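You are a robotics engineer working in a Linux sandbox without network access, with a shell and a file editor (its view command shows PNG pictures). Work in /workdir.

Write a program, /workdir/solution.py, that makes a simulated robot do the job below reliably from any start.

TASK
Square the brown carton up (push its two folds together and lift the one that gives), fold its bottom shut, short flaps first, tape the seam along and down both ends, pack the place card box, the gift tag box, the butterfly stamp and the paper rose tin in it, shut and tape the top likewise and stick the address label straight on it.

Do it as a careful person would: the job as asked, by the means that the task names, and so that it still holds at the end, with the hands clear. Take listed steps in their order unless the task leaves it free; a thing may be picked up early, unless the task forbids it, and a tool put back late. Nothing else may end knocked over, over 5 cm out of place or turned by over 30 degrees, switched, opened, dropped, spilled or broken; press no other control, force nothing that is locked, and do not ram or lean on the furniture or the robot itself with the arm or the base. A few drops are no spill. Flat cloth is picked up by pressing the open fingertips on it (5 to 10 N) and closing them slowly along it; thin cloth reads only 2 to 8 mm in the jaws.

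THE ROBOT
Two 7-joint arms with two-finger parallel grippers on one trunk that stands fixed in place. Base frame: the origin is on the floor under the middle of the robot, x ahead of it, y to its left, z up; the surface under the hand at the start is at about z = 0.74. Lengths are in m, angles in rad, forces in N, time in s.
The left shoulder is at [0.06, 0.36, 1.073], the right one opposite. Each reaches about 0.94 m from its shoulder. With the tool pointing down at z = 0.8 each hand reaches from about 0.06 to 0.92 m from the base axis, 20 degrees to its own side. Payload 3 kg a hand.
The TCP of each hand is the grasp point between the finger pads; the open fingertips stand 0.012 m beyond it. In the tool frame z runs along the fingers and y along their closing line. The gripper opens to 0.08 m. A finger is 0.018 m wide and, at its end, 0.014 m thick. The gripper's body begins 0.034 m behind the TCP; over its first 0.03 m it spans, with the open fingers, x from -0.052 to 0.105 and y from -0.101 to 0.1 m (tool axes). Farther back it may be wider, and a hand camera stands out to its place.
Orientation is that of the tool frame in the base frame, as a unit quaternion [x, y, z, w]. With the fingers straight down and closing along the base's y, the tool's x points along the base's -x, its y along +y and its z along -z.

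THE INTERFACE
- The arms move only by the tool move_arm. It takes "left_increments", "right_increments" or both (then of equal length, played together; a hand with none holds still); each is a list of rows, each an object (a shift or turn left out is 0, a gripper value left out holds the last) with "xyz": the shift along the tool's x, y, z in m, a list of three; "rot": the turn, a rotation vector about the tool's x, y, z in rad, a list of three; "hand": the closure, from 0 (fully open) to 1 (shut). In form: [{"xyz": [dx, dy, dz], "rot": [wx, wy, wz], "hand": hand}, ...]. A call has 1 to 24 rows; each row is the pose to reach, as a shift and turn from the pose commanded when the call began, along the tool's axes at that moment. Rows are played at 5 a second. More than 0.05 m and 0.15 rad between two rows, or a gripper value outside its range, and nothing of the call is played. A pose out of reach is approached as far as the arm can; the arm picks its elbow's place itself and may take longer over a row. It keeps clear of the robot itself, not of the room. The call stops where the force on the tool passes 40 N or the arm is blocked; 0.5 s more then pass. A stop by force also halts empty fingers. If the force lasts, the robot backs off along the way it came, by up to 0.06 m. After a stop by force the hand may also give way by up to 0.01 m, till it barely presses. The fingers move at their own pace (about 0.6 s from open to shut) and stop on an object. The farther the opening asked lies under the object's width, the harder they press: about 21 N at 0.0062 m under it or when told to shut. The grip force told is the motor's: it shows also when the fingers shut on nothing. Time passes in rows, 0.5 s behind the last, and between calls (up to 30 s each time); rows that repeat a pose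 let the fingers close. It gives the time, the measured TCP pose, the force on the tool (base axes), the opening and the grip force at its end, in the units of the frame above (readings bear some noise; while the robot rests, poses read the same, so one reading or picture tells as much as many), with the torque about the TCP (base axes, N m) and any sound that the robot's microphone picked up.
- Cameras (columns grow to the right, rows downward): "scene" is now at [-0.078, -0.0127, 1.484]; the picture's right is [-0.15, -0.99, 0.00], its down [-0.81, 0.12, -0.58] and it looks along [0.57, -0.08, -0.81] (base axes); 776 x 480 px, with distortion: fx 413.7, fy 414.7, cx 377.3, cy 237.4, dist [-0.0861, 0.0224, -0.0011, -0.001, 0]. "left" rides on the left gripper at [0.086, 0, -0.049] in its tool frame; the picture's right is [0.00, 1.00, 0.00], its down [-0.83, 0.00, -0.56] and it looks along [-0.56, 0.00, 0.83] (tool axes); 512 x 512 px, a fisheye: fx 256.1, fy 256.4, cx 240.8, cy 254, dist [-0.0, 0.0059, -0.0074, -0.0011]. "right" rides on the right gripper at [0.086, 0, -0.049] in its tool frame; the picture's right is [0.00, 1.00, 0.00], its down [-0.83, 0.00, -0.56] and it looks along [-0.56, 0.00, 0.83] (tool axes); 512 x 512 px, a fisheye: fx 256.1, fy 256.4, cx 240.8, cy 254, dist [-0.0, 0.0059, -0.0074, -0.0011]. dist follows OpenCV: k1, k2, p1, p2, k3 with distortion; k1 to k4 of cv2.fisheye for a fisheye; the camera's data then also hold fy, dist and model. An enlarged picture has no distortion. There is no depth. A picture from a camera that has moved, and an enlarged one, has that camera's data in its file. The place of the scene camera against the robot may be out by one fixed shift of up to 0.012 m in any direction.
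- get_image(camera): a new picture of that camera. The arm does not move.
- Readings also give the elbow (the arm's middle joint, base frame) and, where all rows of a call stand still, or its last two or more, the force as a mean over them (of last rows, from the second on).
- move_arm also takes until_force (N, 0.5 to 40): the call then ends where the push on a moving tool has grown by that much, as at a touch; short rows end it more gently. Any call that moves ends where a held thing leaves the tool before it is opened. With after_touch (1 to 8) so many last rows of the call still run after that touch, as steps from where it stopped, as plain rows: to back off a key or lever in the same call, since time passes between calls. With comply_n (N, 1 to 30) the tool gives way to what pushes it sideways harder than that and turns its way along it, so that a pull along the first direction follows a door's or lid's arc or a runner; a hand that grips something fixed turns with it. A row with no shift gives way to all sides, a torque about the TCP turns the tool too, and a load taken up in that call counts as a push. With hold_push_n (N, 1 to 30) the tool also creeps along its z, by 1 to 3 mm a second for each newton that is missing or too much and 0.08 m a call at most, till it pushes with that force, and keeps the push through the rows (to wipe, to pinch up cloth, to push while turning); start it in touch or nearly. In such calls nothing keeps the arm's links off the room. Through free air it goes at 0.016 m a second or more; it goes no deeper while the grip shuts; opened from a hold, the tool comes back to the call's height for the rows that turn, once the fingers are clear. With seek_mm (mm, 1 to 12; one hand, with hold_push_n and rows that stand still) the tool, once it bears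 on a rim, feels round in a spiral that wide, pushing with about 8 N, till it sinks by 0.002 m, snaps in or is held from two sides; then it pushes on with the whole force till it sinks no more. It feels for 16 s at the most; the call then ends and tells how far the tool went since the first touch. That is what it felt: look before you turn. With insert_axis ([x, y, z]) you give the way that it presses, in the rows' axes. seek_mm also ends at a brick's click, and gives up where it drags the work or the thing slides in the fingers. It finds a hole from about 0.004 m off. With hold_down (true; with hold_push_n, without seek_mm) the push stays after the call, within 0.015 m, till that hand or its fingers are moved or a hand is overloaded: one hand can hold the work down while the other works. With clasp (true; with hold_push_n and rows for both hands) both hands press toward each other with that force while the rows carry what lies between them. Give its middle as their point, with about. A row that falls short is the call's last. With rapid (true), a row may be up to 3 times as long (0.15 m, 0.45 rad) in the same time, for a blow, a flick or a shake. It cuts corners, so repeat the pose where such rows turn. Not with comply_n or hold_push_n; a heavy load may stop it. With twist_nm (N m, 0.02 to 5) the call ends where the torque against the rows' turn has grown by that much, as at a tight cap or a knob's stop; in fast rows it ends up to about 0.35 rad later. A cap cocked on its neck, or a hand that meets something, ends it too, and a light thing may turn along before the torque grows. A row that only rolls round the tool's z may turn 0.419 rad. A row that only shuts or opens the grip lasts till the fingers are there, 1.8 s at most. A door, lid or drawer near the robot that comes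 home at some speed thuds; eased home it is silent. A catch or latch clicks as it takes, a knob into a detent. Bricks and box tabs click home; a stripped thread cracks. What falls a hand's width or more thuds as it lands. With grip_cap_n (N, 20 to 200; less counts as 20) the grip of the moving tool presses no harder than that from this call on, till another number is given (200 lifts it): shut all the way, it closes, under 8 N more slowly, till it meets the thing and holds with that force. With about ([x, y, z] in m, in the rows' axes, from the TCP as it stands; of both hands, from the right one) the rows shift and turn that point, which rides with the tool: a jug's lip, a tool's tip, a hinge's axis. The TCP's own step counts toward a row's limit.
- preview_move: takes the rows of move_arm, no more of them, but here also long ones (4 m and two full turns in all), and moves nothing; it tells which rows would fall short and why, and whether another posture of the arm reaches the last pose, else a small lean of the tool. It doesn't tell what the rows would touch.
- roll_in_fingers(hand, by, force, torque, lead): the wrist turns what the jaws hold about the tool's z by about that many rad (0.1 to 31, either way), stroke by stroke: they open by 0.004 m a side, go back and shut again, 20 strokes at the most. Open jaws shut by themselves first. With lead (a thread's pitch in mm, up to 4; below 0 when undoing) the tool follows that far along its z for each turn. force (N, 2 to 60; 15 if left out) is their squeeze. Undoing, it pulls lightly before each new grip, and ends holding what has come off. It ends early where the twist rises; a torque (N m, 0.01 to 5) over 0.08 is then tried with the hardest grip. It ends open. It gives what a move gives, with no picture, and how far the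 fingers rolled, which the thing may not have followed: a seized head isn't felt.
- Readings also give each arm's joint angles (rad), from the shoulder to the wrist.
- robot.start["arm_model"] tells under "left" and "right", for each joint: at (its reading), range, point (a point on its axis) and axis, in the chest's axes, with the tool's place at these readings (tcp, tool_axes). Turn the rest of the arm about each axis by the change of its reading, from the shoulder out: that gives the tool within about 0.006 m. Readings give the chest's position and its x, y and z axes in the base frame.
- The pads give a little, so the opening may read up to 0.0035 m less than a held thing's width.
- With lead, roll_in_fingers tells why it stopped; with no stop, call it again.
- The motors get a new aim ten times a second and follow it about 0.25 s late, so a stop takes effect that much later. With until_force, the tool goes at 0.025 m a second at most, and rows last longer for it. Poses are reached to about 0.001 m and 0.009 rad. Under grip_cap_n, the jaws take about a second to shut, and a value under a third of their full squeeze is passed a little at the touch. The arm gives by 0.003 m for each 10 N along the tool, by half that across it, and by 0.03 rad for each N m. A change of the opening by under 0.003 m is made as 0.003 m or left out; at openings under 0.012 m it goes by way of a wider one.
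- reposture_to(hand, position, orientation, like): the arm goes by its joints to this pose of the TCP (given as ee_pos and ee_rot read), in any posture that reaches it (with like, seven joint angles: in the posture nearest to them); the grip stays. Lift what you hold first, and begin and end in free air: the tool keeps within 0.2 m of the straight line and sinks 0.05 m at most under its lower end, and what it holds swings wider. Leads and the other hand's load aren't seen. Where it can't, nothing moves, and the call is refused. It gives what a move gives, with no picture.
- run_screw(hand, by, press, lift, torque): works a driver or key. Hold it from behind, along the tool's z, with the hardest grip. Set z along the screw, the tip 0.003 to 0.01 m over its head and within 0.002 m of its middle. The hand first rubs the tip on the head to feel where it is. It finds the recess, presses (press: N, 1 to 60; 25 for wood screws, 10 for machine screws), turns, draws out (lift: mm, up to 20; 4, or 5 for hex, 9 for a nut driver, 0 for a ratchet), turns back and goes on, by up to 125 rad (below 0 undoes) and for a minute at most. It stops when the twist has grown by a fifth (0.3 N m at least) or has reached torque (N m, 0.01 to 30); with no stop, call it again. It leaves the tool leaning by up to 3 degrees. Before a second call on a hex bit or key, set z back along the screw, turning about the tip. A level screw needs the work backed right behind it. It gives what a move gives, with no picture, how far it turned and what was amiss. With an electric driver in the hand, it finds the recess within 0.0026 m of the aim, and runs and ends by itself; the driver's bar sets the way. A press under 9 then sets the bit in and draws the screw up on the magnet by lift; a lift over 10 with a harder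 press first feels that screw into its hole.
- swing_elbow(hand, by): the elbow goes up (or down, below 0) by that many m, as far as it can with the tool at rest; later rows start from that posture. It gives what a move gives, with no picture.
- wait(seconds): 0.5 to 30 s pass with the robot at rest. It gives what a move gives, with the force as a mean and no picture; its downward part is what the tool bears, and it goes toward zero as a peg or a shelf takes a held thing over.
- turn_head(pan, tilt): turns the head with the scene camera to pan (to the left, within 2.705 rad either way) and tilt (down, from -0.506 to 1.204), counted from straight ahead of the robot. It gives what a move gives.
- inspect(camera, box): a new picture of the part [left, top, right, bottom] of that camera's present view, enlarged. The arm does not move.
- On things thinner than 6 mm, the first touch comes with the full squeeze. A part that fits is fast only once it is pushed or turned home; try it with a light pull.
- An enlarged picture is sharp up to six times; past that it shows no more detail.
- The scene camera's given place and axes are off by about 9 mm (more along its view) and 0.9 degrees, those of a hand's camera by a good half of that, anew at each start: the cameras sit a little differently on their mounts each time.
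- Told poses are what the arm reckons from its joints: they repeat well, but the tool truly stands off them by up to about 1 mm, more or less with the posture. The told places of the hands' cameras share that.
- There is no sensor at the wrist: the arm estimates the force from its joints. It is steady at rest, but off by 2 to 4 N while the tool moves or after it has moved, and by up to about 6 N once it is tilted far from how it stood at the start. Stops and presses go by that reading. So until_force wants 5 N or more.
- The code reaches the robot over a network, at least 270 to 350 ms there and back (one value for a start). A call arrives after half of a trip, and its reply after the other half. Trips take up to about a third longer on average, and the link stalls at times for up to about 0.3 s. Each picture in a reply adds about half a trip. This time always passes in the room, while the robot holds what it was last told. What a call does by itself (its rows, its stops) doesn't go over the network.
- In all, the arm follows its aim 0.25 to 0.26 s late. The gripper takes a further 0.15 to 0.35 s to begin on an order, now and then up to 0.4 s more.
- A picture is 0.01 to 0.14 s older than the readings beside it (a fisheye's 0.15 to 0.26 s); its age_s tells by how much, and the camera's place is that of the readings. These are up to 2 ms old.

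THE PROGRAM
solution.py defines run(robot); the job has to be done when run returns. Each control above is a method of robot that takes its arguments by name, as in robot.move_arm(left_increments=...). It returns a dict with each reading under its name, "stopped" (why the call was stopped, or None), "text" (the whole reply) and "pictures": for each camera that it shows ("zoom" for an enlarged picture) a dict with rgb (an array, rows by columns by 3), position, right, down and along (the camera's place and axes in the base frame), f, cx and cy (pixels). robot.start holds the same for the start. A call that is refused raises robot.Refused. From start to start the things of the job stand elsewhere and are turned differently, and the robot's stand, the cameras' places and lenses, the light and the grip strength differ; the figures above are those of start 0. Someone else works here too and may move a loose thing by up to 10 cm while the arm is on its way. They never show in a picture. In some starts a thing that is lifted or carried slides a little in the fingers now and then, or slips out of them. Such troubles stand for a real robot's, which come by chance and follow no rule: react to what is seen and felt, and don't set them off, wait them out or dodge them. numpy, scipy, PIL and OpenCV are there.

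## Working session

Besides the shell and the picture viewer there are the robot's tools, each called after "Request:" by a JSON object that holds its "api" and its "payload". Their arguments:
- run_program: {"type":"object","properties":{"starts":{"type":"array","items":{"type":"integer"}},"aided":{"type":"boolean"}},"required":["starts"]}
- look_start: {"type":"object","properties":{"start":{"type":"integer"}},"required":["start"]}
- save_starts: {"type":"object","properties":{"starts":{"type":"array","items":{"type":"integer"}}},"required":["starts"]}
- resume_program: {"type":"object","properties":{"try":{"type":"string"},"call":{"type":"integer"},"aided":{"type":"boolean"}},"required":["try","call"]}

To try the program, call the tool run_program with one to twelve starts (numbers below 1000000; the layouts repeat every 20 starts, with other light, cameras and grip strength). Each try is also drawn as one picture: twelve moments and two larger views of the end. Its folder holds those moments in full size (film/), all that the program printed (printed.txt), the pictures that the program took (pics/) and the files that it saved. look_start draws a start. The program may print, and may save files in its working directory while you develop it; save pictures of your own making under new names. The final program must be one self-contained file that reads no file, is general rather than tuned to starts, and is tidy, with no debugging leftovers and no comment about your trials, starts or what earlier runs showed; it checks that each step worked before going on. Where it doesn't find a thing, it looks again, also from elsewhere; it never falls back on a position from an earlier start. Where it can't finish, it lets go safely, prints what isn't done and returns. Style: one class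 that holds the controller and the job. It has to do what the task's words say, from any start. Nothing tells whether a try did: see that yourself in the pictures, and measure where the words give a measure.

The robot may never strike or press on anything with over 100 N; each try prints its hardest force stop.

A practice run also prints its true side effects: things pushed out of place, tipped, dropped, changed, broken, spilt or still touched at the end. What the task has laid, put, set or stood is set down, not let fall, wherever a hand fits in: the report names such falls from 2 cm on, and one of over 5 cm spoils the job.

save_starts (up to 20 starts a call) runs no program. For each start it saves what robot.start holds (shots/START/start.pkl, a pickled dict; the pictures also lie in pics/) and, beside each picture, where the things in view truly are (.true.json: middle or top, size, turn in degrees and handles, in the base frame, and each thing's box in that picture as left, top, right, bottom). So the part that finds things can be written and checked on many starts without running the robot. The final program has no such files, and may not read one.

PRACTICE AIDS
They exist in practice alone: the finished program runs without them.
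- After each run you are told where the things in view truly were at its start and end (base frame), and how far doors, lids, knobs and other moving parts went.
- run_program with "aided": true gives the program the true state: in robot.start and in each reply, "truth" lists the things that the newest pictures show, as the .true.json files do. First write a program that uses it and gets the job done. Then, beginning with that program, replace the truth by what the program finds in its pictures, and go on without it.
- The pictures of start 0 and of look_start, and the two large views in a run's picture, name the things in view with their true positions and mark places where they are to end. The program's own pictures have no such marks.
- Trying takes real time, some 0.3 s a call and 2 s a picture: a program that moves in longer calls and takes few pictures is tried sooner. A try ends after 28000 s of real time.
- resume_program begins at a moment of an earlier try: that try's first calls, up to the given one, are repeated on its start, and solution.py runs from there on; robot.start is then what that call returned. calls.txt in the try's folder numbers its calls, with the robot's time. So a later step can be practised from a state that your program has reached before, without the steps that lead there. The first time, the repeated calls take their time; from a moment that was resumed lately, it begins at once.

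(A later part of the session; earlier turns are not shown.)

```bash
cd /workdir; ls runs | tail -15; cat src/40_carton.py
```

```text
113_start268
113_start269
114_start241
115_start241
116_start252
117_start252
118_start256
119_start240
119_start242
119_start243
119_start246
119_start247
119_start251
119_start255
119_start258
    # ------------------------------------------------------------------ squaring up and turning over

    def play(self, place, *steps, **options):
        return self.move(*course(place, steps), **options)

    def hover(self, place, step, height, gap, onward=()):
        """Comes down to some way above a step, in a posture in which the arms can take it and the onward ones."""
        goal = placed(place, shifted(step, height * Z))
        aloft = max([1.05] + [TABLE + corners[:, 2].max() + 0.11 for corners in self.shapes])
        above = overhead(goal, aloft)
        self.rise(goal, aloft)
        for hand in goal:
            steps = [other for other in (goal, placed(place, step), *onward) if hand in other]
            self.prepare(hand, above[hand], [*steps, overhead(steps[-1])])
        self.move(above, above, goal, gap=gap)

    def approach(self, name, step, height, gap, onward=()):
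        """Hovers over a thing and looks whether it is still there; if not, finds it anew and comes again."""
        hidden = False
        for _ in range(4):
            place = self.places[name]
            self.hover(place, step, height, gap, onward)
            shows = self.see(name, self.look('scene', place), shown=0.5)
            if apart(self.places[name], place) < 0.014 and (shows or hidden):
                self.places[name] = place
                return place
            self.rest()
            self.places[name] = place
            hidden = apart(self.find(name), place) < 0.014
        raise RuntimeError(f'the {name} does not stay in one place')

    def squaring_place(self, things, tolerance=0.0):
        """Where the hands have most room and reach to square the carton up, and that room.

        It is the carton's own place if that nearly does."""
        place = self.places['flat carton']
        places = self.grid(place, np.arange(-10, 11) * 0.01, np.arange(-16, 17) * 0.005, np.arange(-9, 10) * 5)
        hands = self.swept(self.squaring())
        whole, walls = block(*BULK['flat carton'][0][:4], 0, count=10), block(-0.07, 0.07, -0.26, 0.11, 0, count=3)
        room = np.min([self.room(hands, places, things), self.room_to_slide(whole, place, places, things),
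                       self.room(self.beads(walls), places, ['table edge'])], axis=0)
        strain = (np.maximum(np.abs(places[:, 3] - 4) - 14, 0) / 500
                  + np.maximum(np.abs(places[:, 0] - 0.51) - 0.09, 0) / 4
                  + self.cramp([shifted(self.clasp(STAND_UP, 0, 0.03), -0.08 * Y)], places, 0.36) / 4)
        way = apart(places, place)
        merit = np.minimum(room, 0.013) - strain - 0.03 * way
        best = way.argmin() if merit[way.argmin()] > merit.max() - tolerance else merit.argmax()
        return places[best], room[best]

    def make_room(self):
        """Slides the gun aside if it is too near the carton for the one hand or too near the shoulder for the other."""
        things = self.around_carton()
        cramp = self.cramp([self.at_gun(*GUN_HELD)], self.places['gun'][None], GUN_SPAN)
        if self.squaring_place(things)[1] < 0.003 or cramp > 0.03:
            work = self.swept(course(self.squaring_place(things - {'gun'})[0], self.squaring()))
            self.slide_gun(lambda: self.gun_stand([self.at_gun(*GUN_HELD)], 'flat carton', work=work))

    def slide_flat(self, tolerance):
        """Slides the flat carton to where it is best squared up."""
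        for _ in range(3):
            place, goal = self.places['flat carton'], self.squaring_place(self.around_carton(), tolerance)[0]
            if apart(goal, place) == 0:
                return
            there = self.approach('flat carton', self.on_flat(0.0125), 0.07, 0, [placed(goal, self.on_flat(0.0085))])
            if apart(there, place) == 0:
                self.play(place, self.on_flat(0.017), pace=0.02)
                self.play(place, self.on_flat(0.0085), pace=0.003)
                self.play(goal, self.on_flat(0.0085), pace=0.005)
                self.shift(SIDE, 0.02 * Z, pace=0.01)
                self.rest()
                self.places['flat carton'], tolerance = goal, 0.008
                self.find('flat carton')

    def squeeze(self, place):
        """How hard the two hands press toward each other."""
        return (self.force('left') - self.force('right')) @ heading(place[3] + 90) / 2

    def open_folds(self):
        """Pushes the folds together and lifts the right one. It gives only if the push is level with its crease."""
        for attempt, offset in enumerate((0, 0.001, 0, -0.001, 0.002, 0)):
            self.slide_flat(0.008 if attempt else 0.003)
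            steps = [{**step, **shifted({'right': step['right']}, offset * Z)} for step in self.raising()[:6]]
            place = self.places['flat carton']
            onward = course(place, self.raising() + self.overbending())
            if apart(self.approach('flat carton', steps[0], 0.07, 0.048, onward), place) > 0:
                continue
            self.play(place, shifted(steps[0], 0.015 * Z), pace=0.03)
            self.play(place, steps[0], pace=0.004)
            free = self.squeeze(place)
            self.play(place, steps[1], pace=0.005)
            self.play(place, *steps[2:], pace=0.005)
            if 2.5 < self.squeeze(place) - free < 13:
                return place
            if self.squeeze(place) - free > 13:
                self.play(place, *steps[4::-1], pace=0.005)
            self.rest()
            self.find('flat carton')
        raise RuntimeError('neither fold gives')

    def square_up(self):
        """Opens the flat carton and bends its walls on past upright, as the card springs back."""
        place, steps = self.open_folds(), self.raising()
        self.play(place, *steps[6:], pace=0.01)
        left = {'left': steps[-1]['left']}
        self.play(place, shifted(left, (0, 0.02, 0.002)), pace=0.004)
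        self.play(place, shifted(left, (0, 0.04, 0.04)), shifted(left, (0, 0.1, 0.2)))
        self.play(place, *self.overbending()[:6], pace=0.01)
        self.play(place, *self.overbending()[6:], pace=0.01)
        self.shift(['right'], 0.02 * Z, pace=0.006)
        self.shift(['right'], 0.1 * Z - 0.05 * Y, roughly=True)
        del self.places['flat carton']
        self.leave(np.append(spot(place, (0, -0.08, 0)), place[3]), lying(BOTTOM_UP, 87, 83, 79, 75), 0)

    def leave(self, place, shapes, doubt=0.014):
        """Takes the hands away and looks whether the carton has the place and one of the shapes that it should."""
        self.rest()
        self.places['carton'], self.shapes = place, shapes
        if apart(self.find('carton'), place) < doubt:
            self.places['carton'] = place

    def station(self, mid, *steps):
        """The place with the most room to fold and tape the carton at, and to take these steps too."""
        top = mid + LID
        turning = [placed(np.array([0, 0, 0, yaw]), self.at_corners(diagonal, top - 0.025, 0.02))
                   for diagonal, yaws in ((1, (0, 50, 100)), (-1, (-80, -40, 0))) for yaw in yaws]
        folding = [self.beside_long_flaps(mid + HINGE, SPREAD if mid == UPRIGHT else 0)]
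        taping = [self.with_roller(0.113, top, 50), self.with_roller(0.13, top - 0.055, 80)]
        places = self.grid(np.array([0, 0, TABLE, -15]), np.arange(0.4, 0.585, 0.005), np.arange(-0.07, 0.24, 0.005), 0)
        things = self.around_carton()
        room = np.min([self.room(self.swept(turning + folding + list(steps)), places, things),
                       self.room(self.swept(taping), places, things - {'gun'}),
                       self.room(self.beads(disc(0, 0, 0.137, 0, count=48)), places, things),
                       self.room(self.beads(disc(0, 0, 0.118, 0)), places, ['table edge'])], axis=0)
        if mid == UPRIGHT:
            room = np.min([room] + [self.grasps(name, places)[1].max(0) + 0.004 for name in GOODS], axis=0)
        strain = (0.05 * np.linalg.norm(places[:, :2] - (0.51, 0.05), axis=1)
                  + (self.cramp(turning, places, 0.35) + self.cramp(steps, places, 0.25)) / 4)
        return self.roomiest(places, room, strain)

    def roll_over(self, hold, goal, shapes):
        """Clasps the carton by its end walls, rolls it by a quarter turn away from the robot and sets it down."""
        def rolling(start):
            return [placed(start + (goal - start) * angle / 90, self.clasp(hold, angle, -0.0035, 0.025))
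                    for angle in range(0, 91, 6)]

        leaving = course(goal, [self.clasp(hold, 90, *row) for row in ((0.015, 0), (0.02, 0.06), (0.04, 0.12))])
        place = self.approach('carton', self.clasp(hold, 0, 0.03), 0.06, 0.04, rolling(self.places['carton']) + leaving)
        self.play(place, self.clasp(hold, 0, 0.02), pace=0.012)
        free = self.squeeze(place)
        self.play(place, self.clasp(hold, 0, -0.0035), pace=0.004)
        if self.squeeze(place) - free < 2.5:
            raise RuntimeError('the carton is not between the hands')
        self.move(rolling(place)[0], pace=0.008)
        self.move(*rolling(place)[1:])
        self.play(goal, self.clasp(hold, 90, -0.0035), pace=0.004)
        for step, pace in zip(leaving, (0.005, 0.03, 0.045)):
            self.move(step, pace=pace)
        self.leave(goal, shapes)

    def stand_up(self):
        gun = self.places['gun']
        self.places['gun'] = self.gun_stand([self.at_gun(*GUN_HELD)])
        self.places['site'] = self.station(BOTTOM_UP, self.clasp(STAND_UP, 90, 0.015), self.clasp(LAY_DOWN, 0, 0.015))
        self.places['gun'] = gun
        self.roll_over(STAND_UP, self.places['site'], standing(BOTTOM_UP, 0, True))

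    def lay_down(self):
        places = self.grid(self.places['carton'], np.arange(-8, 13) * 0.01, np.arange(-8, 9) * 0.01,
                           np.arange(-2, 7) * 5)
        steps = [self.clasp(LAY_DOWN, 90, 0.015), self.clasp(SET_UPRIGHT, 0, 0.015)]
        room = np.min([self.room(self.swept(steps), places, self.around_carton()),
                       self.room(self.beads(block(-0.127, 0.053, -END, END, 0)), places, self.around_carton()),
                       self.room(self.beads(block(-0.06, 0.053, -END, END, 0)), places, ['table edge'])], axis=0)
        strain = (0.06 * np.linalg.norm((places - (0.55, 0.05, TABLE, -5)) * (1, 0.5, 0, 0.003), axis=1)
                  + self.cramp(steps, places, 0.3) / 4)
        self.roll_over(LAY_DOWN, self.roomiest(places, room, strain), lying(LID, 87.5, 90))

    def set_upright(self):
        self.places['site'] = self.station(UPRIGHT, self.clasp(SET_UPRIGHT, 90, 0.015))
        self.roll_over(SET_UPRIGHT, self.places['site'], standing(UPRIGHT, 0, True))

    def turn_on(self, mid, diagonal, yaw, onward):
        """Turns the shut carton to a yaw at its site, between fingers that stand round two opposite corners.

        Its ends are alike, so from then on it counts as being at the onward yaw."""
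        def turning(start):
            return [placed(start + (goal - start) * k / 20, self.at_corners(diagonal, height, 0.0005))
                    for k in range(21)]

        site, height = self.places['site'], mid + LID - 0.025
        goal, clear = site + (0, 0, 0, yaw), self.at_corners(diagonal, height, 0.014)
        place = self.approach('carton', clear, 0.06, 0.05, turning(self.places['carton']))
        self.play(place, clear, pace=0.02)
        self.move(turning(place)[0], pace=0.004)
        for first in (0, 5, 10, 15):
            self.places['carton'] = place + (goal - place) * (first + 2.5) / 20
            self.move(*turning(place)[first + 1:first + 6])
        self.play(goal, clear, pace=0.004)
        self.play(goal, shifted(clear, 0.06 * Z), pace=0.02)
        self.leave(site + (0, 0, 0, onward), self.shapes, 0)

    # ------------------------------------------------------------------ the flaps

    def fold_short_flaps(self, hinge, most):
        """Bends the short flaps right down to the end walls, from where they spring back to about level."""
        steps = [self.at_short_flaps(hinge, angle, np.interp(angle, (0, 90), (0.055, 0.038)),
                                     np.clip(165 - angle, -3, 30))
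                 for angle in (-14, 0, 30, 60, 90, 110, 125, 140, 150, 160, 168, most, most, 160, 140, 120, 100, 80)]
        steps.append(shifted(steps[1], 0.1 * Z))
        place = self.approach('carton', steps[0], 0.09, 0.08, course(self.places['carton'], steps))
        self.play(place, steps[0], pace=0.03)
        for part in (steps[1:8], steps[8:13], steps[13:-1]):
            self.play(place, *part, pace=0.007)
        self.play(place, steps[-1])

    def fold_long_flaps(self, hinge, spread):
        """Folds the long flaps down from how far they lean out. Returns False if they catch on the short ones."""
        start = self.beside_long_flaps(hinge, spread)
        steps = [self.at_long_flaps(hinge, angle, np.interp(angle, (0, 90), (0.052, 0.037)), min(15 + 0.3 * angle, 30))
                 for angle in (0, 15, 30, 45, 60, 75, 90, 100)]
        away = shifted(self.at_long_flaps(hinge, -10, 0.06, 15), 0.05 * Z)
        place = self.approach('carton', start, 0.06, 0.032, course(self.places['carton'], [*steps, away]))
        free = self.play(place, start, *steps[:4], pace=0.006, until_force=18)
        if free:
            self.play(place, *steps[4:], pace=0.006)
            self.play(place, self.at_long_flaps(hinge, 30, 0.06, 24), pace=0.01)
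        self.play(place, away)
        return free

    def fold_flaps(self, mid, spread):
        for most in (175, 180, 184):
            self.fold_short_flaps(mid + HINGE, most)
            self.shapes = standing(mid, -spread)
            if self.fold_long_flaps(mid + HINGE, spread):
                return self.leave(self.places['carton'], standing(mid, 42))
        raise RuntimeError('the long flaps catch on the short ones')

    def spread_flaps(self):
        """Bends the long top flaps outward, so that a hand fits in between."""
        hinge = UPRIGHT + HINGE
        start = self.at_long_flaps(hinge, 14, 0.06, 30, -1)
        bending = [self.at_long_flaps(hinge, angle, 0.06, 30 + angle / 4, -1) for angle in range(0, -91, -15)]
        easing = [self.at_long_flaps(hinge, angle, 0.06, 10, -1) for angle in (-65, -40, -15)]
        place = self.approach('carton', start, 0.08, 0.032, course(self.places['carton'], bending + easing))
        self.play(place, start, pace=0.02)
        self.play(place, *bending, pace=0.007)
        self.play(place, *easing, pace=0.01)
        self.leave(place, standing(UPRIGHT, -SPREAD, True))
```

```bash
cd /workdir; cat src/30_poses.py
```

```text
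    # ------------------------------------------------------------------ steps, in the frame of the thing worked on

    @staticmethod
    def inward(hand, point, tilt, roll=0):
        """The fingertips' edge at a point, the fingers tilted from straight down toward the other hand."""
        side = SIDE[hand]
        return bring(TIP_EDGE, point, turn(Y, roll) * turn(X, -side * tilt) * frame(-Z, -side * Y))

    def on_flat(self, height):
        """Both hands on top of the flat carton."""
        return {'left': self.inward('left', (0.035, 0.09, height - 0.0045), 0),
                'right': self.inward('right', (0.035, -0.225, height), 0)}

    def at_folds(self, angle, squeeze, right_tilt=8, left_angle=0, left_tilt=8, shift=0):
        """The fingertips in the two folds, the right one raised by an angle round the crease between them."""
        crease = np.array([0, shift - 0.11, 0.0037])
        return {'left': self.inward('left', crease + turn(X, left_angle).apply(Y) * (0.22 - squeeze), left_tilt),
                'right': self.inward('right', crease - turn(X, -angle).apply(Y) * (0.15 - squeeze), right_tilt)}

    def raising(self):
        return [self.at_folds(*row) for row in (
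            (1.8, -0.009), (1.8, 0.009), (6, 0.009), (12, 0.007), (20, 0.004), (30, 0.002),
            (40, 0.0015, 20, 3, 30, -0.01), (52, 0.0015, 19, 6, 48, -0.025), (65, 0.0015, 12, 8, 58, -0.04),
            (78, 0.002, 6, 9, 63, -0.05), (92, 0.0035, 0, 9, 65, -0.05))]

    def overbending(self):
        bending = [(angle, np.interp(angle, (106, 127), (0.0035, 0.002)), -3)
                   for angle in (99, 106, 113, 120, 127, 133)]
        easing = [(angle, (angle - 100) * 4e-5, 0) for angle in (125, 115, 105, 95, 84)]
        return [{'right': self.at_folds(*row, shift=-0.05)['right']} for row in bending + easing]

    def squaring(self):
        """The steps that need room beside the flat carton."""
        return self.raising() + [shifted(self.clasp(STAND_UP, 0, 0.02), y * Y) for y in (-0.055, -0.085)]

    def clasp(self, hold, angle, gap, lift=0.0):
        """Both hands at the end walls of a carton that has rolled by an angle and is lifted off the table."""
        (x0, x1, z0, z1), (x, z), roll = hold
        spin = turn(Y, angle)
        height = lift - spin.apply([(a, 0, b) for a in (x0, x1) for b in (z0, z1)])[:, 2].min()
        point = spin.apply((x, 0, z)) + height * Z
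        return {hand: self.inward(hand, point + side * (END + gap) * Y, 83, roll + angle)
                for hand, side in SIDE.items()}

    @staticmethod
    def at_short_flaps(hinge, angle, radius, tilt, face=1):
        """The inner finger of each open hand on the outer (1) or inner (-1) face of a short flap."""
        step = {}
        for hand, side in SIDE.items():
            attitude = turn(X, -side * tilt) * DOWN
            along, normal = turn(X, side * angle).apply([Z, side * face * Y])
            rim = min((TIP - side * y * Y for y in (0.04, 0.054)), key=lambda part: attitude.apply(part) @ normal)
            middle = TIP - side * 0.047 * Y
            lead = 0.003 + attitude.apply(middle - rim) @ normal
            step[hand] = bring(middle, (0, side * 0.11, hinge) + radius * along + lead * normal, attitude)
        return step

    @staticmethod
    def at_long_flaps(hinge, angle, radius, tilt, face=1):
        """The left hand on the far long flap and the right hand on the near one."""
        step = {}
        for hand, side in SIDE.items():
            along, normal = turn(Y, -side * angle).apply([Z, side * face * X])
            lead = 0.003 + 0.0088 * abs(np.cos(np.radians(angle + tilt)))
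            step[hand] = bring(TIP, (side * 0.076, 0, hinge + 0.004) + radius * along + lead * normal,
                               turn(Y, side * tilt) * DOWN)
        return step

    @staticmethod
    def beside_long_flaps(hinge, spread):
        """The fingers just outside the edges of the long flaps, which lean out by an angle."""
        reach = 0.101 + 0.076 * np.sin(np.radians(spread))
        return {hand: bring(TIP, (side * reach, 0, hinge + 0.043), turn(Y, side * (15 - spread / 3)) * DOWN)
                for hand, side in SIDE.items()}

    @staticmethod
    def at_corners(diagonal, height, gap):
        """Two opposite corners of the carton, each between the half-open fingers of a hand."""
        step = {}
        for hand, side in SIDE.items():
            corner, out = side * np.array([diagonal * FLANK, END, 0]), side * unit((diagonal, 1, 0))
            step[hand] = bring(TIP, corner + (gap - 0.0162) * out + height * Z, frame(-Z, out))
        return step

    @staticmethod
    def on_seam(top):
        return {'left': bring(0 * TIP, (0, 0.07, top), turn(X, -25) * frame(-Z, Y))}

    @staticmethod
    def at_gun(tilt, point):
        """The right hand on the gun's handle, its camera toward the nose."""
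        return {'right': (np.array(point, float), turn(Y, -tilt) * frame(-Z, X))}

    @staticmethod
    def on_handle():
        """The right hand on the top of the gun's handle, where it passes over the label feeder, leaning forward."""
        return {'right': (np.array([0.043, 0, 0.0475]), turn(Y, 15) * DOWN)}

    @staticmethod
    def at_butt(facing, angle=0):
        """The right hand on the butt of a gun raised about its nose, the camera toward that (1) or away (-1)."""
        lean = np.interp(angle, (0, 40), (0 if facing > 0 else -18, HANG))
        return {'right': (NOSE + turn(Y, angle).apply(BUTT - NOSE), turn(Y, -lean) * frame(-Z, facing * X))}

    @staticmethod
    def hanging(facing, lean):
        """The right hand high over the gun's place, the gun hanging from it by its butt."""
        return {'right': (BUTT + (0.1, 0, 0.36), turn(Y, -lean) * frame(-Z, facing * X))}

    @staticmethod
    def at_goods(name):
        """The left hand across a thing, pitched so that its camera stays above the carton's wall."""
        pitch, along, _, _ = STOWAGE[name]
        return {'left': (np.array([along, 0, GOODS[name][2] - 0.003]), turn(Y, -pitch) * frame(-Z, X))}

    @staticmethod
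    def on_top(hand, point, yaw, tilt):
        """The shut fingertips on a point, the hand leaning toward its camera by an angle."""
        return {hand: bring(TIP + np.sign(tilt) * (TIP_EDGE - TIP), point, turn(Z, yaw) * DOWN * turn(Y, -tilt))}

    @staticmethod
    def at_label(hand, along, height):
        """The fingertips over the label's middle line, slanting so that they close across its faces.

        The left hand comes in askew, which keeps its wrist off the right shoulder."""
        part, skew = (TIP - 0.007 * X, -30) if hand == 'left' else (TIP, 0)
        return {hand: bring(part, (along, 0, FEEDER + height), turn(Y, 55) * turn(Z, skew) * frame(X, -Y))}

    @staticmethod
    def on_label(hand, along, height, tilt=0):
        """The fingertips on the label's middle line, the hand leaning out over its free end."""
        return {hand: bring(TIP, (along, 0, FEEDER + height), turn(Y, tilt) * frame(-Z, X))}

    def with_roller(self, along, height, lean):
        """The right hand with the gun's roller over the seam, at a distance right of the middle."""
        gun = turn(X, lean) * Rotation.from_matrix(np.c_[-Z, Y, X])
        point, attitude = self.at_gun(*GUN_HELD)['right']
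        return {'right': ((0, -along, height) + gun.apply(point - ROLLER), gun * attitude)}
```

```bash
cd /workdir; ls runs/119_start247 runs/119_start247/film runs/119_start247/pics | head -80; cat runs/119_start247/calls.txt | sed -n 25,62p | cut -c1-200; head -60 runs/119_start247/log.txt | cut -c1-220
```

```text
runs/119_start247:
calls.txt
film
film.png
joints.pkl
log.txt
pics
printed.txt
solution.py
state_1.pkl

runs/119_start247/film:
00_0s.png
01_13s.png
02_25s.png
03_31s.png
04_39s.png
05_59s.png
06_77s.png
07_96s.png
08_111s.png
09_125s.png
10_141s.png
11_149s.png

runs/119_start247/pics:
000_left.json
000_left.png
000_right.json
000_right.png
000_scene.json
000_scene.png
008_scene.json
008_scene.png
009_left.json
009_left.png
010_right.json
010_right.png
013_left.json
013_left.png
014_left.json
014_left.png
015_right.json
015_right.png
016_right.json
016_right.png
019_right.json
019_right.png
023_scene.json
023_scene.png
024_scene.json
024_scene.png
030_zoom.json
030_zoom.png
042_zoom.json
042_zoom.png
048_zoom.json
048_zoom.png
070_zoom.json
070_zoom.png
073_scene.json
073_scene.png
075_right.json
075_right.png
080_scene.json
080_scene.png
085_scene.json
085_scene.png
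25 51.9 s move_arm
26 54.0 s move_arm
27 55.5 s move_arm
28 58.7 s move_arm
29 63.3 s reposture_to
30 69.7 s reposture_to
31 70.8 s move_arm
32 71.2 s inspect
33 77.0 s reposture_to
34 83.5 s reposture_to
35 86.0 s move_arm
36 86.4 s inspect
37 87.9 s move_arm
38 89.6 s move_arm
39 91.3 s move_arm
40 95.6 s move_arm
41 99.7 s move_arm
42 101.8 s move_arm
43 103.6 s move_arm
44 106.9 s move_arm
45 110.8 s move_arm
46 112.4 s move_arm
47 113.9 s move_arm
48 116.1 s move_arm
49 119.0 s reposture_to
50 125.4 s reposture_to
51 126.5 s move_arm
52 126.8 s inspect
53 129.0 s move_arm
54 130.2 s move_arm
55 130.5 s get_image
56 134.3 s move_arm
57 134.7 s get_image
58 137.6 s move_arm
59 140.0 s reposture_to
60 141.1 s move_arm
61 141.5 s get_image
62 143.5 s move_arm
== 1 find the things: call 19 t 31   wall -0.87
  #52 see carton False score 0.13 moved [0. 0. 0.] err carton -4.9 -111.1 -1.1
  #55 see carton False score 0.32 moved [0. 0. 0.] err carton -4.9 -111.1 -1.1
  #57 see carton False score 0.35 moved [0. 0. 0.] err carton -4.9 -111.1 -1.1
TROUBLE at call 60 t 141 ['square_up:1122', 'leave:1128', 'find:685']
TROUBLE left [0.6  0.4  1.08] [-0.1  0.9 -1.1] [-1.58  0.57  1.7   2.04 -0.6   1.24  0.36]
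TROUBLE right [ 0.6  -0.4   1.08] [ 0.3  2.6 -1.6] [-1.58  0.56  1.7   2.04 -0.6   1.24  0.35]
Trouble: the carton is not to be seen.
FAILED at call 65 KeyError('flat carton') ['<genexpr>:1927', 'attempt:1756', 'square_up:1112', 'open_folds:1091', 'slide_flat:1071']
left [0.6  0.4  1.08] [-0.6  0.2  0.8] [-1.58  0.57  1.7   2.04 -0.59  1.24  0.35]
right [ 0.6   -0.401  1.08 ] [1.4 1.5 0.3] [-1.58  0.56  1.7   2.04 -0.6   1.24  0.35]
PEAK MB 143 cpu 11
```

```bash
cd /workdir; cat src/10_move.py; cat src/90_run.py
```

```text
class CartonPacker:
    def __init__(self, robot):
        self.robot = robot
        self.state = dict(robot.start)
        self.arms = robot.start['arm_model']
        self.aim = {hand: self.pose(hand) for hand in SIDE}
        self.places = {}
        self.whites = {}
        self.mounts = {camera: (np.zeros(3), Rotation.identity()) for camera in ('scene', *SIDE)}
        self.shapes = []  # those that the carton may have by now
        self.outsets = {hand: self.joints(hand) for hand in SIDE}  # the postures in which the last steps began
        self.jams = []  # outsets from which a hand fell short in the present action
        self.held = {}  # what each hand carries or holds down
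        self.stray = None  # what has slipped out of a hand and is not found yet
        self.scene = None
        self.wall = None  # the y at which the table ends at the wall on the right
        self.gun_home = self.gun_left = None  # where the gun belongs, and where the hand last left it
        self.lowering = None  # the steps that lay the gun down when it hangs from the hand

    # ------------------------------------------------------------------ moving

    def call(self, control, **arguments):
        try:
            reply = getattr(self.robot, control)(**arguments)
        except self.robot.Refused as refusal:
            raise RuntimeError(f'{control} was refused: {refusal}') from refusal
        self.state.update(reply)
        return reply

    def pose(self, hand):
        return np.array(self.state[f'{hand}_ee_pos']), Rotation.from_quat(self.state[f'{hand}_ee_rot'])

    def force(self, hand):
        return np.array(self.state[f'{hand}_force'])

    def gap(self, hand):
        return self.state[f'{hand}_finger_gap']

    def joints(self, hand):
        return np.array([self.state[f'{hand}_joint angles']])

    def arrived(self, hand):
        """Whether the hand is at its aim, allowing for how far the arm gives under load."""
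        (point, attitude), (aim, aimed) = self.pose(hand), self.aim[hand]
        return (np.linalg.norm(point - aim) < 0.006 + np.linalg.norm(self.force(hand)) / 2200
                and (attitude.inv() * aimed).magnitude() < 0.08)

    def increments(self, hands, steps, **closure):
        """Steps as the robot takes them: from the present aim and along the tool's axes."""
        rows = {}
        for hand in hands:
            origin, back = self.aim[hand][0], self.aim[hand][1].inv()
            rows[f'{hand}_increments'] = [
                {'xyz': back.apply(step[hand][0] - origin).tolist(), 'rot': (back * step[hand][1]).as_rotvec().tolist(),
                 **closure} for step in steps if hand in step]
        return rows

    def move(self, *steps, pace=0.045, gap=None, dwell=0, roughly=False, **options):
        """Goes through the steps in straight lines, pace m a row.

        Returns False if until_force ended it or if, going roughly, a hand fell short."""
        hands = [hand for hand in SIDE if any(hand in step for step in steps)]
        rows = rows_through({hand: self.aim[hand] for hand in hands}, steps, pace)
        rows += rows[-1:] * dwell
        closure = {} if gap is None else {'hand': 1 - gap / 0.08}
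        for first in range(0, len(rows), 24):
            batch = rows[first:first + 24]
            stopped = self.call('move_arm', **self.increments(hands, batch, **closure), **options)['stopped'] or ''
            self.aim.update(batch[-1])
            short = [hand for hand in hands if not self.arrived(hand)]
            if stopped or short:
                self.aim.update({hand: self.pose(hand) for hand in SIDE if hand in hands or f'{hand} hand' in stopped})
            self.check_loads(stopped)
            if 'left the tool' in stopped:  # it was only brushed, not carried
                row = int(re.search(r'row (\d+)', stopped)[1])
                return self.move(*rows[first + row - 1:], pace=pace, gap=gap, roughly=roughly, **options)
            if 'until_force' in options if stopped else short and roughly:
                return False
            if stopped or short:
                self.jams += [(hand, self.outsets[hand]) for hand in short]
                raise RuntimeError(stopped or f'the {short[0]} hand fell short of its pose')
        return True

    def check_loads(self, stopped):
        """Raises if a thing has slipped out of a hand, and notes where that was."""
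        widths = {'gun': HANDLE, **{name: size[1] for name, size in GOODS.items()}}
        for hand, name in list(self.held.items()):
            gone = 'left the tool' in stopped and f'{hand} hand' in stopped
            if gone or self.gap(hand) < widths.get(name, 0) - 0.008:
                del self.held[hand]
                self.stray, self.lowering = name, None
                self.places[name] = np.append(self.pose(hand)[0][:2], (TABLE, 0))
                raise RuntimeError(f'the {name} slipped out of the {hand} hand')

    def shift(self, hands, by, **options):
        return self.move(shifted({hand: self.aim[hand] for hand in hands}, by), **options)

    def grip(self, hand, gap, **options):
        self.move({hand: self.aim[hand]}, gap=gap, dwell=3, **options)

    def press(self, hand, direction, force, most):
        """Goes on along a direction until the hand is pushed back with that force or the work gives way.

        Tells how far it went."""
        free, gone, given = self.force(hand), 0.0, 0.0
        while (missing := force - (free - self.force(hand)) @ direction) > 0 and given < 0.0025:
            if gone > most:
                raise RuntimeError(f'the {hand} hand found nothing to press on')
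            stride = np.clip(missing / 2200, 0.0008, 0.003)
            self.shift([hand], stride * direction)
            gone, given = gone + stride, given + stride * (missing < force / 2)
        return gone

    def repose(self, hand, pose, like):
        """Goes through free air by the joints, into the posture nearest to the given one. Tells whether it can."""
        try:
            reply = self.robot.reposture_to(hand=hand, position=pose[0].tolist(),
                                            orientation=pose[1].as_quat().tolist(), like=list(like))
        except self.robot.Refused:
            return False
        self.state.update(reply)
        self.aim[hand] = self.pose(hand)
        self.check_loads(reply['stopped'] or '')
        if reply['stopped']:
            raise RuntimeError(reply['stopped'])
        return True

    def repose_by_halves(self, hand, pose, like):
        """Goes into a posture by way of the one halfway there, unless the tool sinks or swings far for that."""
        halfway, ends = (self.joints(hand) + like) / 2, np.array([self.aim[hand][0], pose[0]])
        _, _, (point,), attitude = self.chain(hand, halfway)
        return (point[2] > ends[:, 2].min() - 0.02 and np.linalg.norm(point - ends.mean(0)) < 0.25
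                and self.repose(hand, (point, attitude[0]), halfway[0]) and self.repose(hand, pose, like))

    def chain(self, hand, joints):
        """For rows of joint angles: a point on each joint's axis, the axes, the TCP and the tool's attitude."""
        arm, spin, shift, points, axes = self.arms[hand], np.eye(3), np.array(self.state['chest position']), [], []
        for point, axis, angles in zip(arm['point'], arm['axis'], (joints - arm['at']).T):
            points.append(shift + spin @ point)
            axes.append(spin @ unit(axis))
            spin = spin @ Rotation.from_rotvec(np.outer(angles, unit(axis))).as_matrix()
            shift = points[-1] - spin @ point
        return points, axes, shift + spin @ arm['tcp'], Rotation.from_matrix(spin @ np.transpose(arm['tool_axes']))

    def toward(self, hand, joints, pose):
        """Brings rows of joint angles nearer to a pose by the least change, as the robot does.

        Also tells what leeway each had: at the joints' limits, to keep the elbow up and out of view, to keep the
        arm off the wall on its right, and between the bulges of its forearm and its shoulder."""
        (points, axes, tcp, attitude), side = self.chain(hand, joints), SIDE[hand]
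        miss = np.c_[pose[0] - tcp, (pose[1] * attitude.inv()).as_rotvec()]
        slopes = np.stack([np.hstack(np.broadcast_arrays(np.cross(axis, tcp - point), axis))
                           for point, axis in zip(points, axes)], 1)
        change = (slopes @ np.linalg.solve(slopes.swapaxes(1, 2) @ slopes + 1e-4 * np.eye(6), miss[..., None]))[..., 0]
        (low, high), elbow = np.transpose(self.arms[hand]['range']), points[3]
        forearm = points[5] + axes[4] * ((elbow - points[5]) * axes[4]).sum(1, keepdims=True)
        bulges = np.min([np.linalg.norm(points[5] - side * 0.09 * axes[5] - points[1] + out * axes[1], axis=1)
                         for out in (-0.075, 0.075)], axis=0)
        leeway = np.c_[joints - low, high - joints, 3 * (side * elbow[:, 1] - 0.15), 3 * (elbow[:, 2] - 1),
                       6 * (np.minimum(elbow[:, 1] - 0.015, forearm[:, 1]) - self.wall - 0.01), 6 * (bulges - 0.13),
                       1 - 20 * np.linalg.norm(miss, axis=1)]
        return joints + change / np.maximum(np.abs(change).max(1, keepdims=True) / 0.5, 1), leeway

    def strain(self, hand, joints, pose, steps):
        """How near the arm comes to its limits on its way from a pose through the steps, for each posture to start in.

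        Each limit that it reaches counts as 1; those that it passes count more, and so does a jam from that posture.
        As the arm may swing its elbow a little otherwise, the postures on either side count too."""
        jammed = sum(np.abs(joints - outset).max(1) < 0.5 for other, outset in self.jams if other == hand)
        least, joints = np.inf, np.vstack([joints + swing * np.eye(7)[2] for swing in (-0.2, 0, 0.2)])
        for row in rows_through({hand: pose}, steps):
            joints, leeway = self.toward(hand, self.toward(hand, joints, row[hand])[0], row[hand])
            least = np.minimum(least, leeway)
        strain = (np.exp(-np.maximum(least, 0) / LEEWAY) - np.minimum(least, 0) / LEEWAY).sum(1)
        return np.average(np.minimum(strain, 12).reshape(3, -1), axis=0, weights=(1, 4, 1)) + 2 * jammed

    def prepare(self, hand, pose, steps, most=np.inf):
        """Goes to a pose in another posture if the arm has too little leeway to take the steps from there as it is.

        No joint turns by more than most for that."""
        self.outsets[hand] = self.joints(hand)
        as_it_is = self.strain(hand, self.joints(hand), self.aim[hand], [{hand: pose}, *steps])[0]
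        if as_it_is < 0.2:
            return
        low, high = np.clip(np.transpose(self.arms[hand]['range']), self.joints(hand) - most, self.joints(hand) + most)
        postures = np.random.default_rng(0).uniform(low, high, (400, 7))
        for _ in range(25):
            postures, leeway = self.toward(hand, np.clip(postures, low, high), pose)
        postures = postures[(leeway.min(1) > 0) & (leeway[:, -1] > 0.9)]
        if not len(postures):
            return
        strain = self.strain(hand, postures, pose, [{hand: pose}, *steps])
        strain += 0.02 * np.abs(postures - self.joints(hand)).sum(1) + (postures[:, 1] < -0.6)  # shoulder turned over
        better = []
        while strain.min() < as_it_is - 0.05:
            better.append(postures[strain.argmin()])
            strain[np.abs(postures - better[-1]).max(1) < 0.5] = np.inf
        if (any(self.repose(hand, pose, posture) for posture in better)
                or as_it_is > 2.5 and any(self.repose_by_halves(hand, pose, posture) for posture in better)):
            self.outsets[hand] = self.joints(hand)

    def carry(self, hand, *steps):
        """Takes a load through the steps, if need be with the elbow swung or from higher up in another posture."""
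        self.prepare(hand, self.aim[hand], steps, most=0.8)
        if self.strain(hand, self.joints(hand), self.aim[hand], steps)[0] > 2.5:
            self.rise([hand], 1.15)
            self.prepare(hand, overhead(steps[0], 1.15)[hand], steps)
        self.move(steps[0], *steps)

    def rise(self, hands, height=1.05):
        low = {hand: self.aim[hand] for hand in hands if self.aim[hand][0][2] < height - 0.005}
        if low and not self.move(overhead(low, height), roughly=True):
            if min(self.aim[hand][0][2] for hand in low) < height - 0.06:
                raise RuntimeError('a hand cannot be raised')

    def rest(self, hands=tuple(SIDE)):
        """Takes the hands that hold at most the label up and aside, out of the scene camera's view of the work."""
        hands = [hand for hand in hands if self.held.get(hand) in (None, 'label')]
        if not hands:
            return
        homes = {hand: (np.array([0.6, 0.4 * SIDE[hand], 1.08]), DOWN) for hand in hands}
        raised = overhead({hand: self.aim[hand] for hand in hands}, 1.08)
        parted = {hand: (point + SIDE[hand] * np.clip(0.25 - SIDE[hand] * point[1], 0, 0.1) * Y, attitude)
                  for hand, (point, attitude) in raised.items()}
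        self.move(raised, raised, parted, roughly=True)
        for hand in hands:
            if self.aim[hand][0][2] < 1.0:
                self.move(overhead({hand: self.aim[hand]}, 1.08), roughly=True)
            far = np.abs(self.joints(hand) - AT_REST).max() > 0.6
            if far and not self.repose(hand, homes[hand], AT_REST):
                self.move({hand: (homes[hand][0], self.aim[hand][1])}, roughly=True)
                if not self.repose(hand, homes[hand], AT_REST):
                    self.repose_by_halves(hand, homes[hand], AT_REST)
        self.move(homes)

    # ------------------------------------------------------------------ the job

    def steps(self):
        """What is to be done, each step with its actions. An action that fails can be begun again."""
        return [('find the things', self.survey),
                ('square the carton up', self.make_room, self.square_up),
                ('stand it bottom up', self.stand_up),
                ('fold the bottom shut', lambda: self.fold_flaps(BOTTOM_UP, 0)),
                ('tape the bottom', *self.taping(BOTTOM_UP)),
                ('turn the carton over', self.lay_down, self.set_upright),
                ('spread the top flaps', self.spread_flaps),
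                *((f'pack the {name}', lambda name=name: self.pack(name)) for name in GOODS),
                ('fold the top shut', lambda: self.fold_flaps(UPRIGHT, SPREAD)),
                ('tape the top', *self.taping(UPRIGHT), self.tidy_gun),
                ('stick the label on', self.lay_label, self.smooth_label)]

    def let_go(self):
        """Puts back what the hands carry, lets go of all else and takes them away."""
        for hand in SIDE:
            name = self.held.get(hand)
            if name == 'gun':
                self.shift([hand], 0.06 * Z - 0.06 * heading(self.places['carton'][3] + 90), pace=0.01)
                self.put_gun_down()
            elif name in GOODS:
                self.put_back(name)
            elif name is None:
                self.shift([hand], 0.02 * Z, pace=0.005, gap=min(self.gap(hand) + 0.015, 0.08), roughly=True)
        if 'left' in self.held:
            self.release_flaps()
        self.rest()

    def put_label_back(self, hand):
        place = within(self.places['feeder'], (0.02, 0, 0, 0))
        self.make_way(hand)
        self.hover(place, self.laying(hand)[0], 0.02, None)
        self.play(place, *self.laying(hand), pace=0.005)
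        self.release_label(hand, place)
        self.rest()

    def attempt(self, action):
        self.jams = []
        for _ in range(3):
            try:
                if self.stray:
                    self.find_stray()
                action()
                return True
            except RuntimeError as trouble:
                if not self.recover(trouble):
                    break
        return False

    def recover(self, trouble):
        print(f'Trouble: {trouble}.')
        for _ in range(3):
            try:
                self.let_go()
                return True
            except RuntimeError as error:
                print(f'Trouble in letting go: {error}.')
        return False

    def run(self):
        steps = self.steps()
        while steps and all(self.attempt(action) for action in steps[0][1:]):
            steps.pop(0)
        for hand in [hand for hand, name in self.held.items() if name == 'label']:
            self.attempt(lambda: self.put_label_back(hand))
        print('Not done: ' + ', '.join(step[0] for step in steps) + '.' if steps else 'The job is done.')


def run(robot):
    CartonPacker(robot).run()
```

View /workdir/runs/119_start247/film.png

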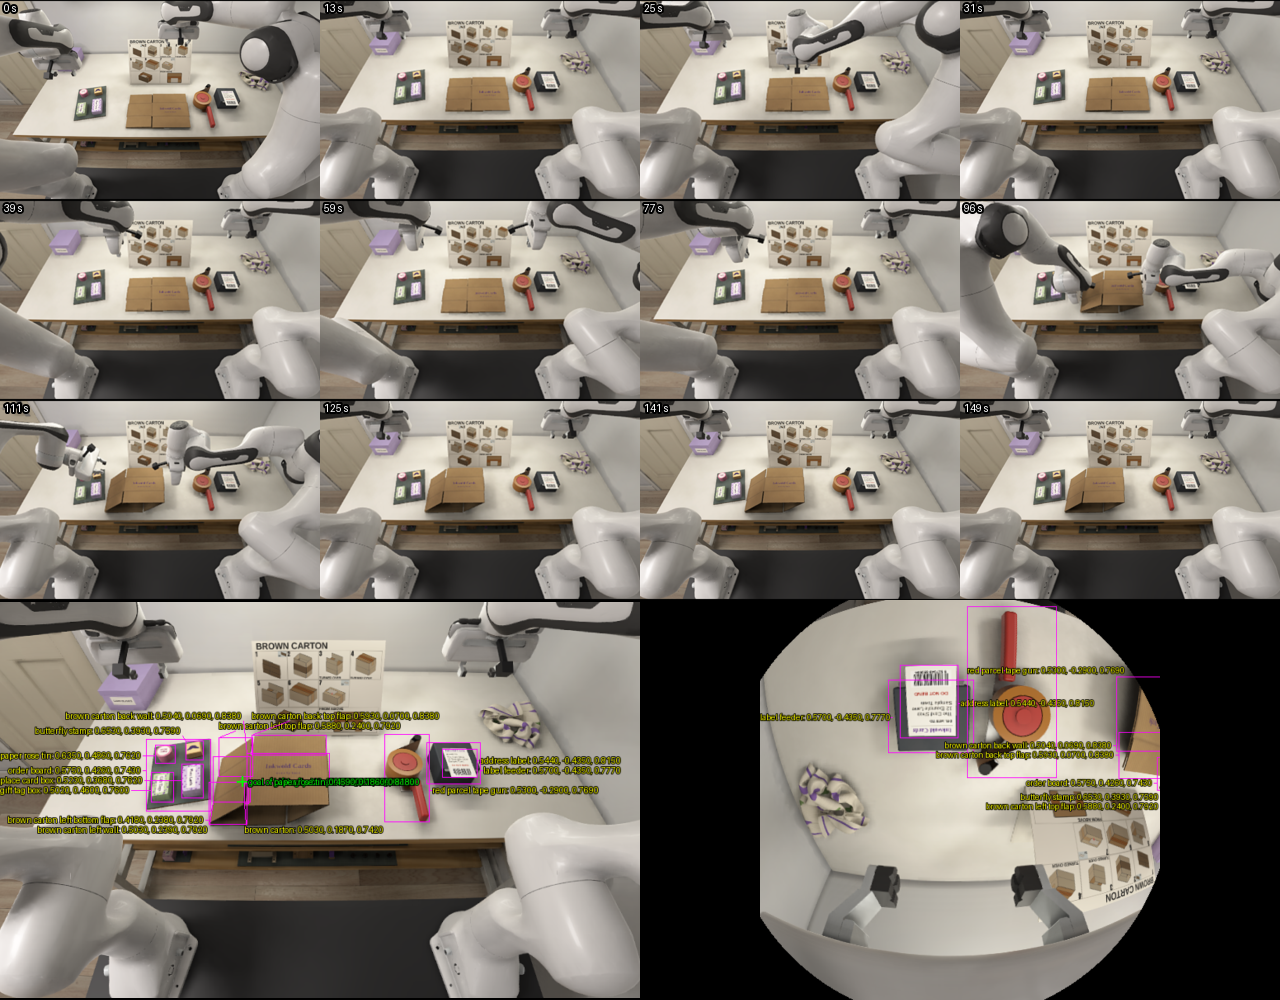

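```bash
cd /workdir; cat runs/119_start247/printed.txt | cut -c1-250 | head -60; cat runs/119_start258/log.txt | cut -c1-220 | head -30; diff <(sed -n '/def at_folds/,/def clasp/p' dev/final_b.py) <(sed -n '/def at_folds/,/def clasp/p' runs/119_start247/solution.py); cat dev/x41.py
```

```text
== 1 find the things: call 20 t 33   wall -0.92
  #45 STRAIN open_folds right 9.00 -> 2.56 (best 2.51) [ 0.5 -0.5 -0.4  2.6 -0.   1.   1.7]
  #52 STOP stopped in row 3 (left hand): the force on the tool passed its limit at 40 N (the readings are from after the stop); the ['attempt', 'square_up', 'play', 'move']
TROUBLE at call 52 t 118 ['square_up:1113', 'play:1014', 'move:372']
TROUBLE left [0.438 0.098 0.754] [-3.4  3.3  6.4] [0.33 0.48 0.3  2.51 0.59 0.06 1.6 ]
TROUBLE right [ 0.446 -0.274  0.833] [-1.6 -3.1 -0.3] [ 0.65  0.1  -0.4   2.72  0.68  0.35  1.17]
Trouble: stopped in row 3 (left hand): the force on the tool passed its limit at 40 N (the readings are from after the stop); the commanded pose is now the measured one.
  #60 STRAIN open_folds left 5.13 -> 3.32 (best 1.56) [-0.5 -0.5  1.   2.4  0.7  1.1  1.7]
  #61 STRAIN open_folds right 9.00 -> 5.45 (best 3.53) [ 2.5  0.6 -2.5  2.6  0.5  1.1  1.3]
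  #69 STRAIN open_folds left 5.80 -> 2.38 (best 1.92) [ 2.5  0.8 -2.1  2.5  0.8  1.2  1.6]
  #70 STRAIN open_folds right 9.00 -> 4.37 (best 3.78) [-2.5  0.5  2.6  2.6 -0.1  1.   1.8]
  #88 STRAIN open_folds right 9.00 -> 6.10 (best 2.86) [ 2.5  0.6 -2.5  2.6  0.6  1.1  1.3]
  #106 see carton False score 0.20 moved [0. 0. 0.] err carton -6.2 -103.3 -0.9
  #109 see carton False score 0.24 moved [0. 0. 0.] err carton -6.2 -103.3 -0.9
  #111 see carton False score 0.32 moved [0. 0. 0.] err carton -6.2 -103.3 -0.9
TROUBLE at call 114 t 301 ['square_up:1122', 'leave:1128', 'find:685']
TROUBLE left [0.599 0.4   1.08 ] [-0.6 -0.8  0.5] [-1.59  0.56  1.7   2.04 -0.59  1.24  0.36]
TROUBLE right [ 0.6  -0.4   1.08] [-0.4  0.7 -0.1] [-1.59  0.56  1.7   2.05 -0.6   1.24  0.36]
Trouble: the carton is not to be seen.
FAILED at call 119 KeyError('flat carton') ['<genexpr>:1927', 'attempt:1756', 'square_up:1112', 'open_folds:1091', 'slide_flat:1071']
left [0.599 0.4   1.08 ] [-1.9 -0.4  1.7] [-1.59  0.56  1.7   2.04 -0.59  1.24  0.36]
right [ 0.6   -0.401  1.079] [-0.5  1.1  0.1] [-1.59  0.56  1.7   2.05 -0.6   1.24  0.36]
PEAK MB 143 cpu 17

def EXTRA(s):
    rng = np.random.default_rng(int(abs(s.places['gun'][0]) * 1e6))
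    def tell(tag):
        s.look('scene'); t = s.truth['red parcel tape gun']
        print(tag, '#%d' % Dev.calls, np.round(t['centre'], 3), 'h', np.round(t['handles'][0], 3), 'yaw', t['yaw'], 'tilt', t['tilt'], t['foot_top_z'])
    fallen = s.fallen_gun; right = s.right_gun; topple = s.topple_gun
    def r2(name): print('RIGHT', name, s.places[name], s.err(name)); right(name)
    def t2(): print('TOPPLE', s.places['tipped gun']); topple()
    s.right_gun, s.topple_gun = r2, t2
    for n in range(4):
        s.hold_shut(BOTTOM_UP)
        goal = placed(s.places['carton'], s.with_roller(0.17, BOTTOM_UP + LID + 0.08, 45))
        step = s.at_gun(*GUN_HELD)
        for _ in range(6):
            s.slide_gun(lambda: s.gun_stand([step], 'site', 'carton'))
            if s.grasp_gun(step, [s.over_gun(s.places['gun'], goal), goal]): break
        s.held['right'], s.gun_left = 'gun', s.places['gun']
        try:
            s.shift(['right'], 0.04 * Z, pace=0.008)
            rows = rows_through({'right': s.aim['right']}, [s.over_gun(s.places['gun'], goal), goal])
            k = rng.integers(len(rows) // 2, len(rows) - 1)
            inc = s.increments(['right'], rows[:k + 3])
            for r in inc['right_increments'][max(k - 2, 0):]: r['hand'] = 0.62
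            s.call('move_arm', **inc); s.aim['right'] = s.pose('right')
            print('DROP', n, 'row', k, 'of', len(rows), s.aim['right'][0])
            s.grip('right', 0)
            s.call('wait', seconds=1); s.grip('right', 0)
        except RuntimeError as e:
            s.recover(e)
        s.dump('d%d' % n)
        ok = s.attempt(lambda: None)
        tell('AFTER %s' % ok)
        if not ok or s.truth['red parcel tape gun']['tilt'] > 5: break
        s.rest()
```

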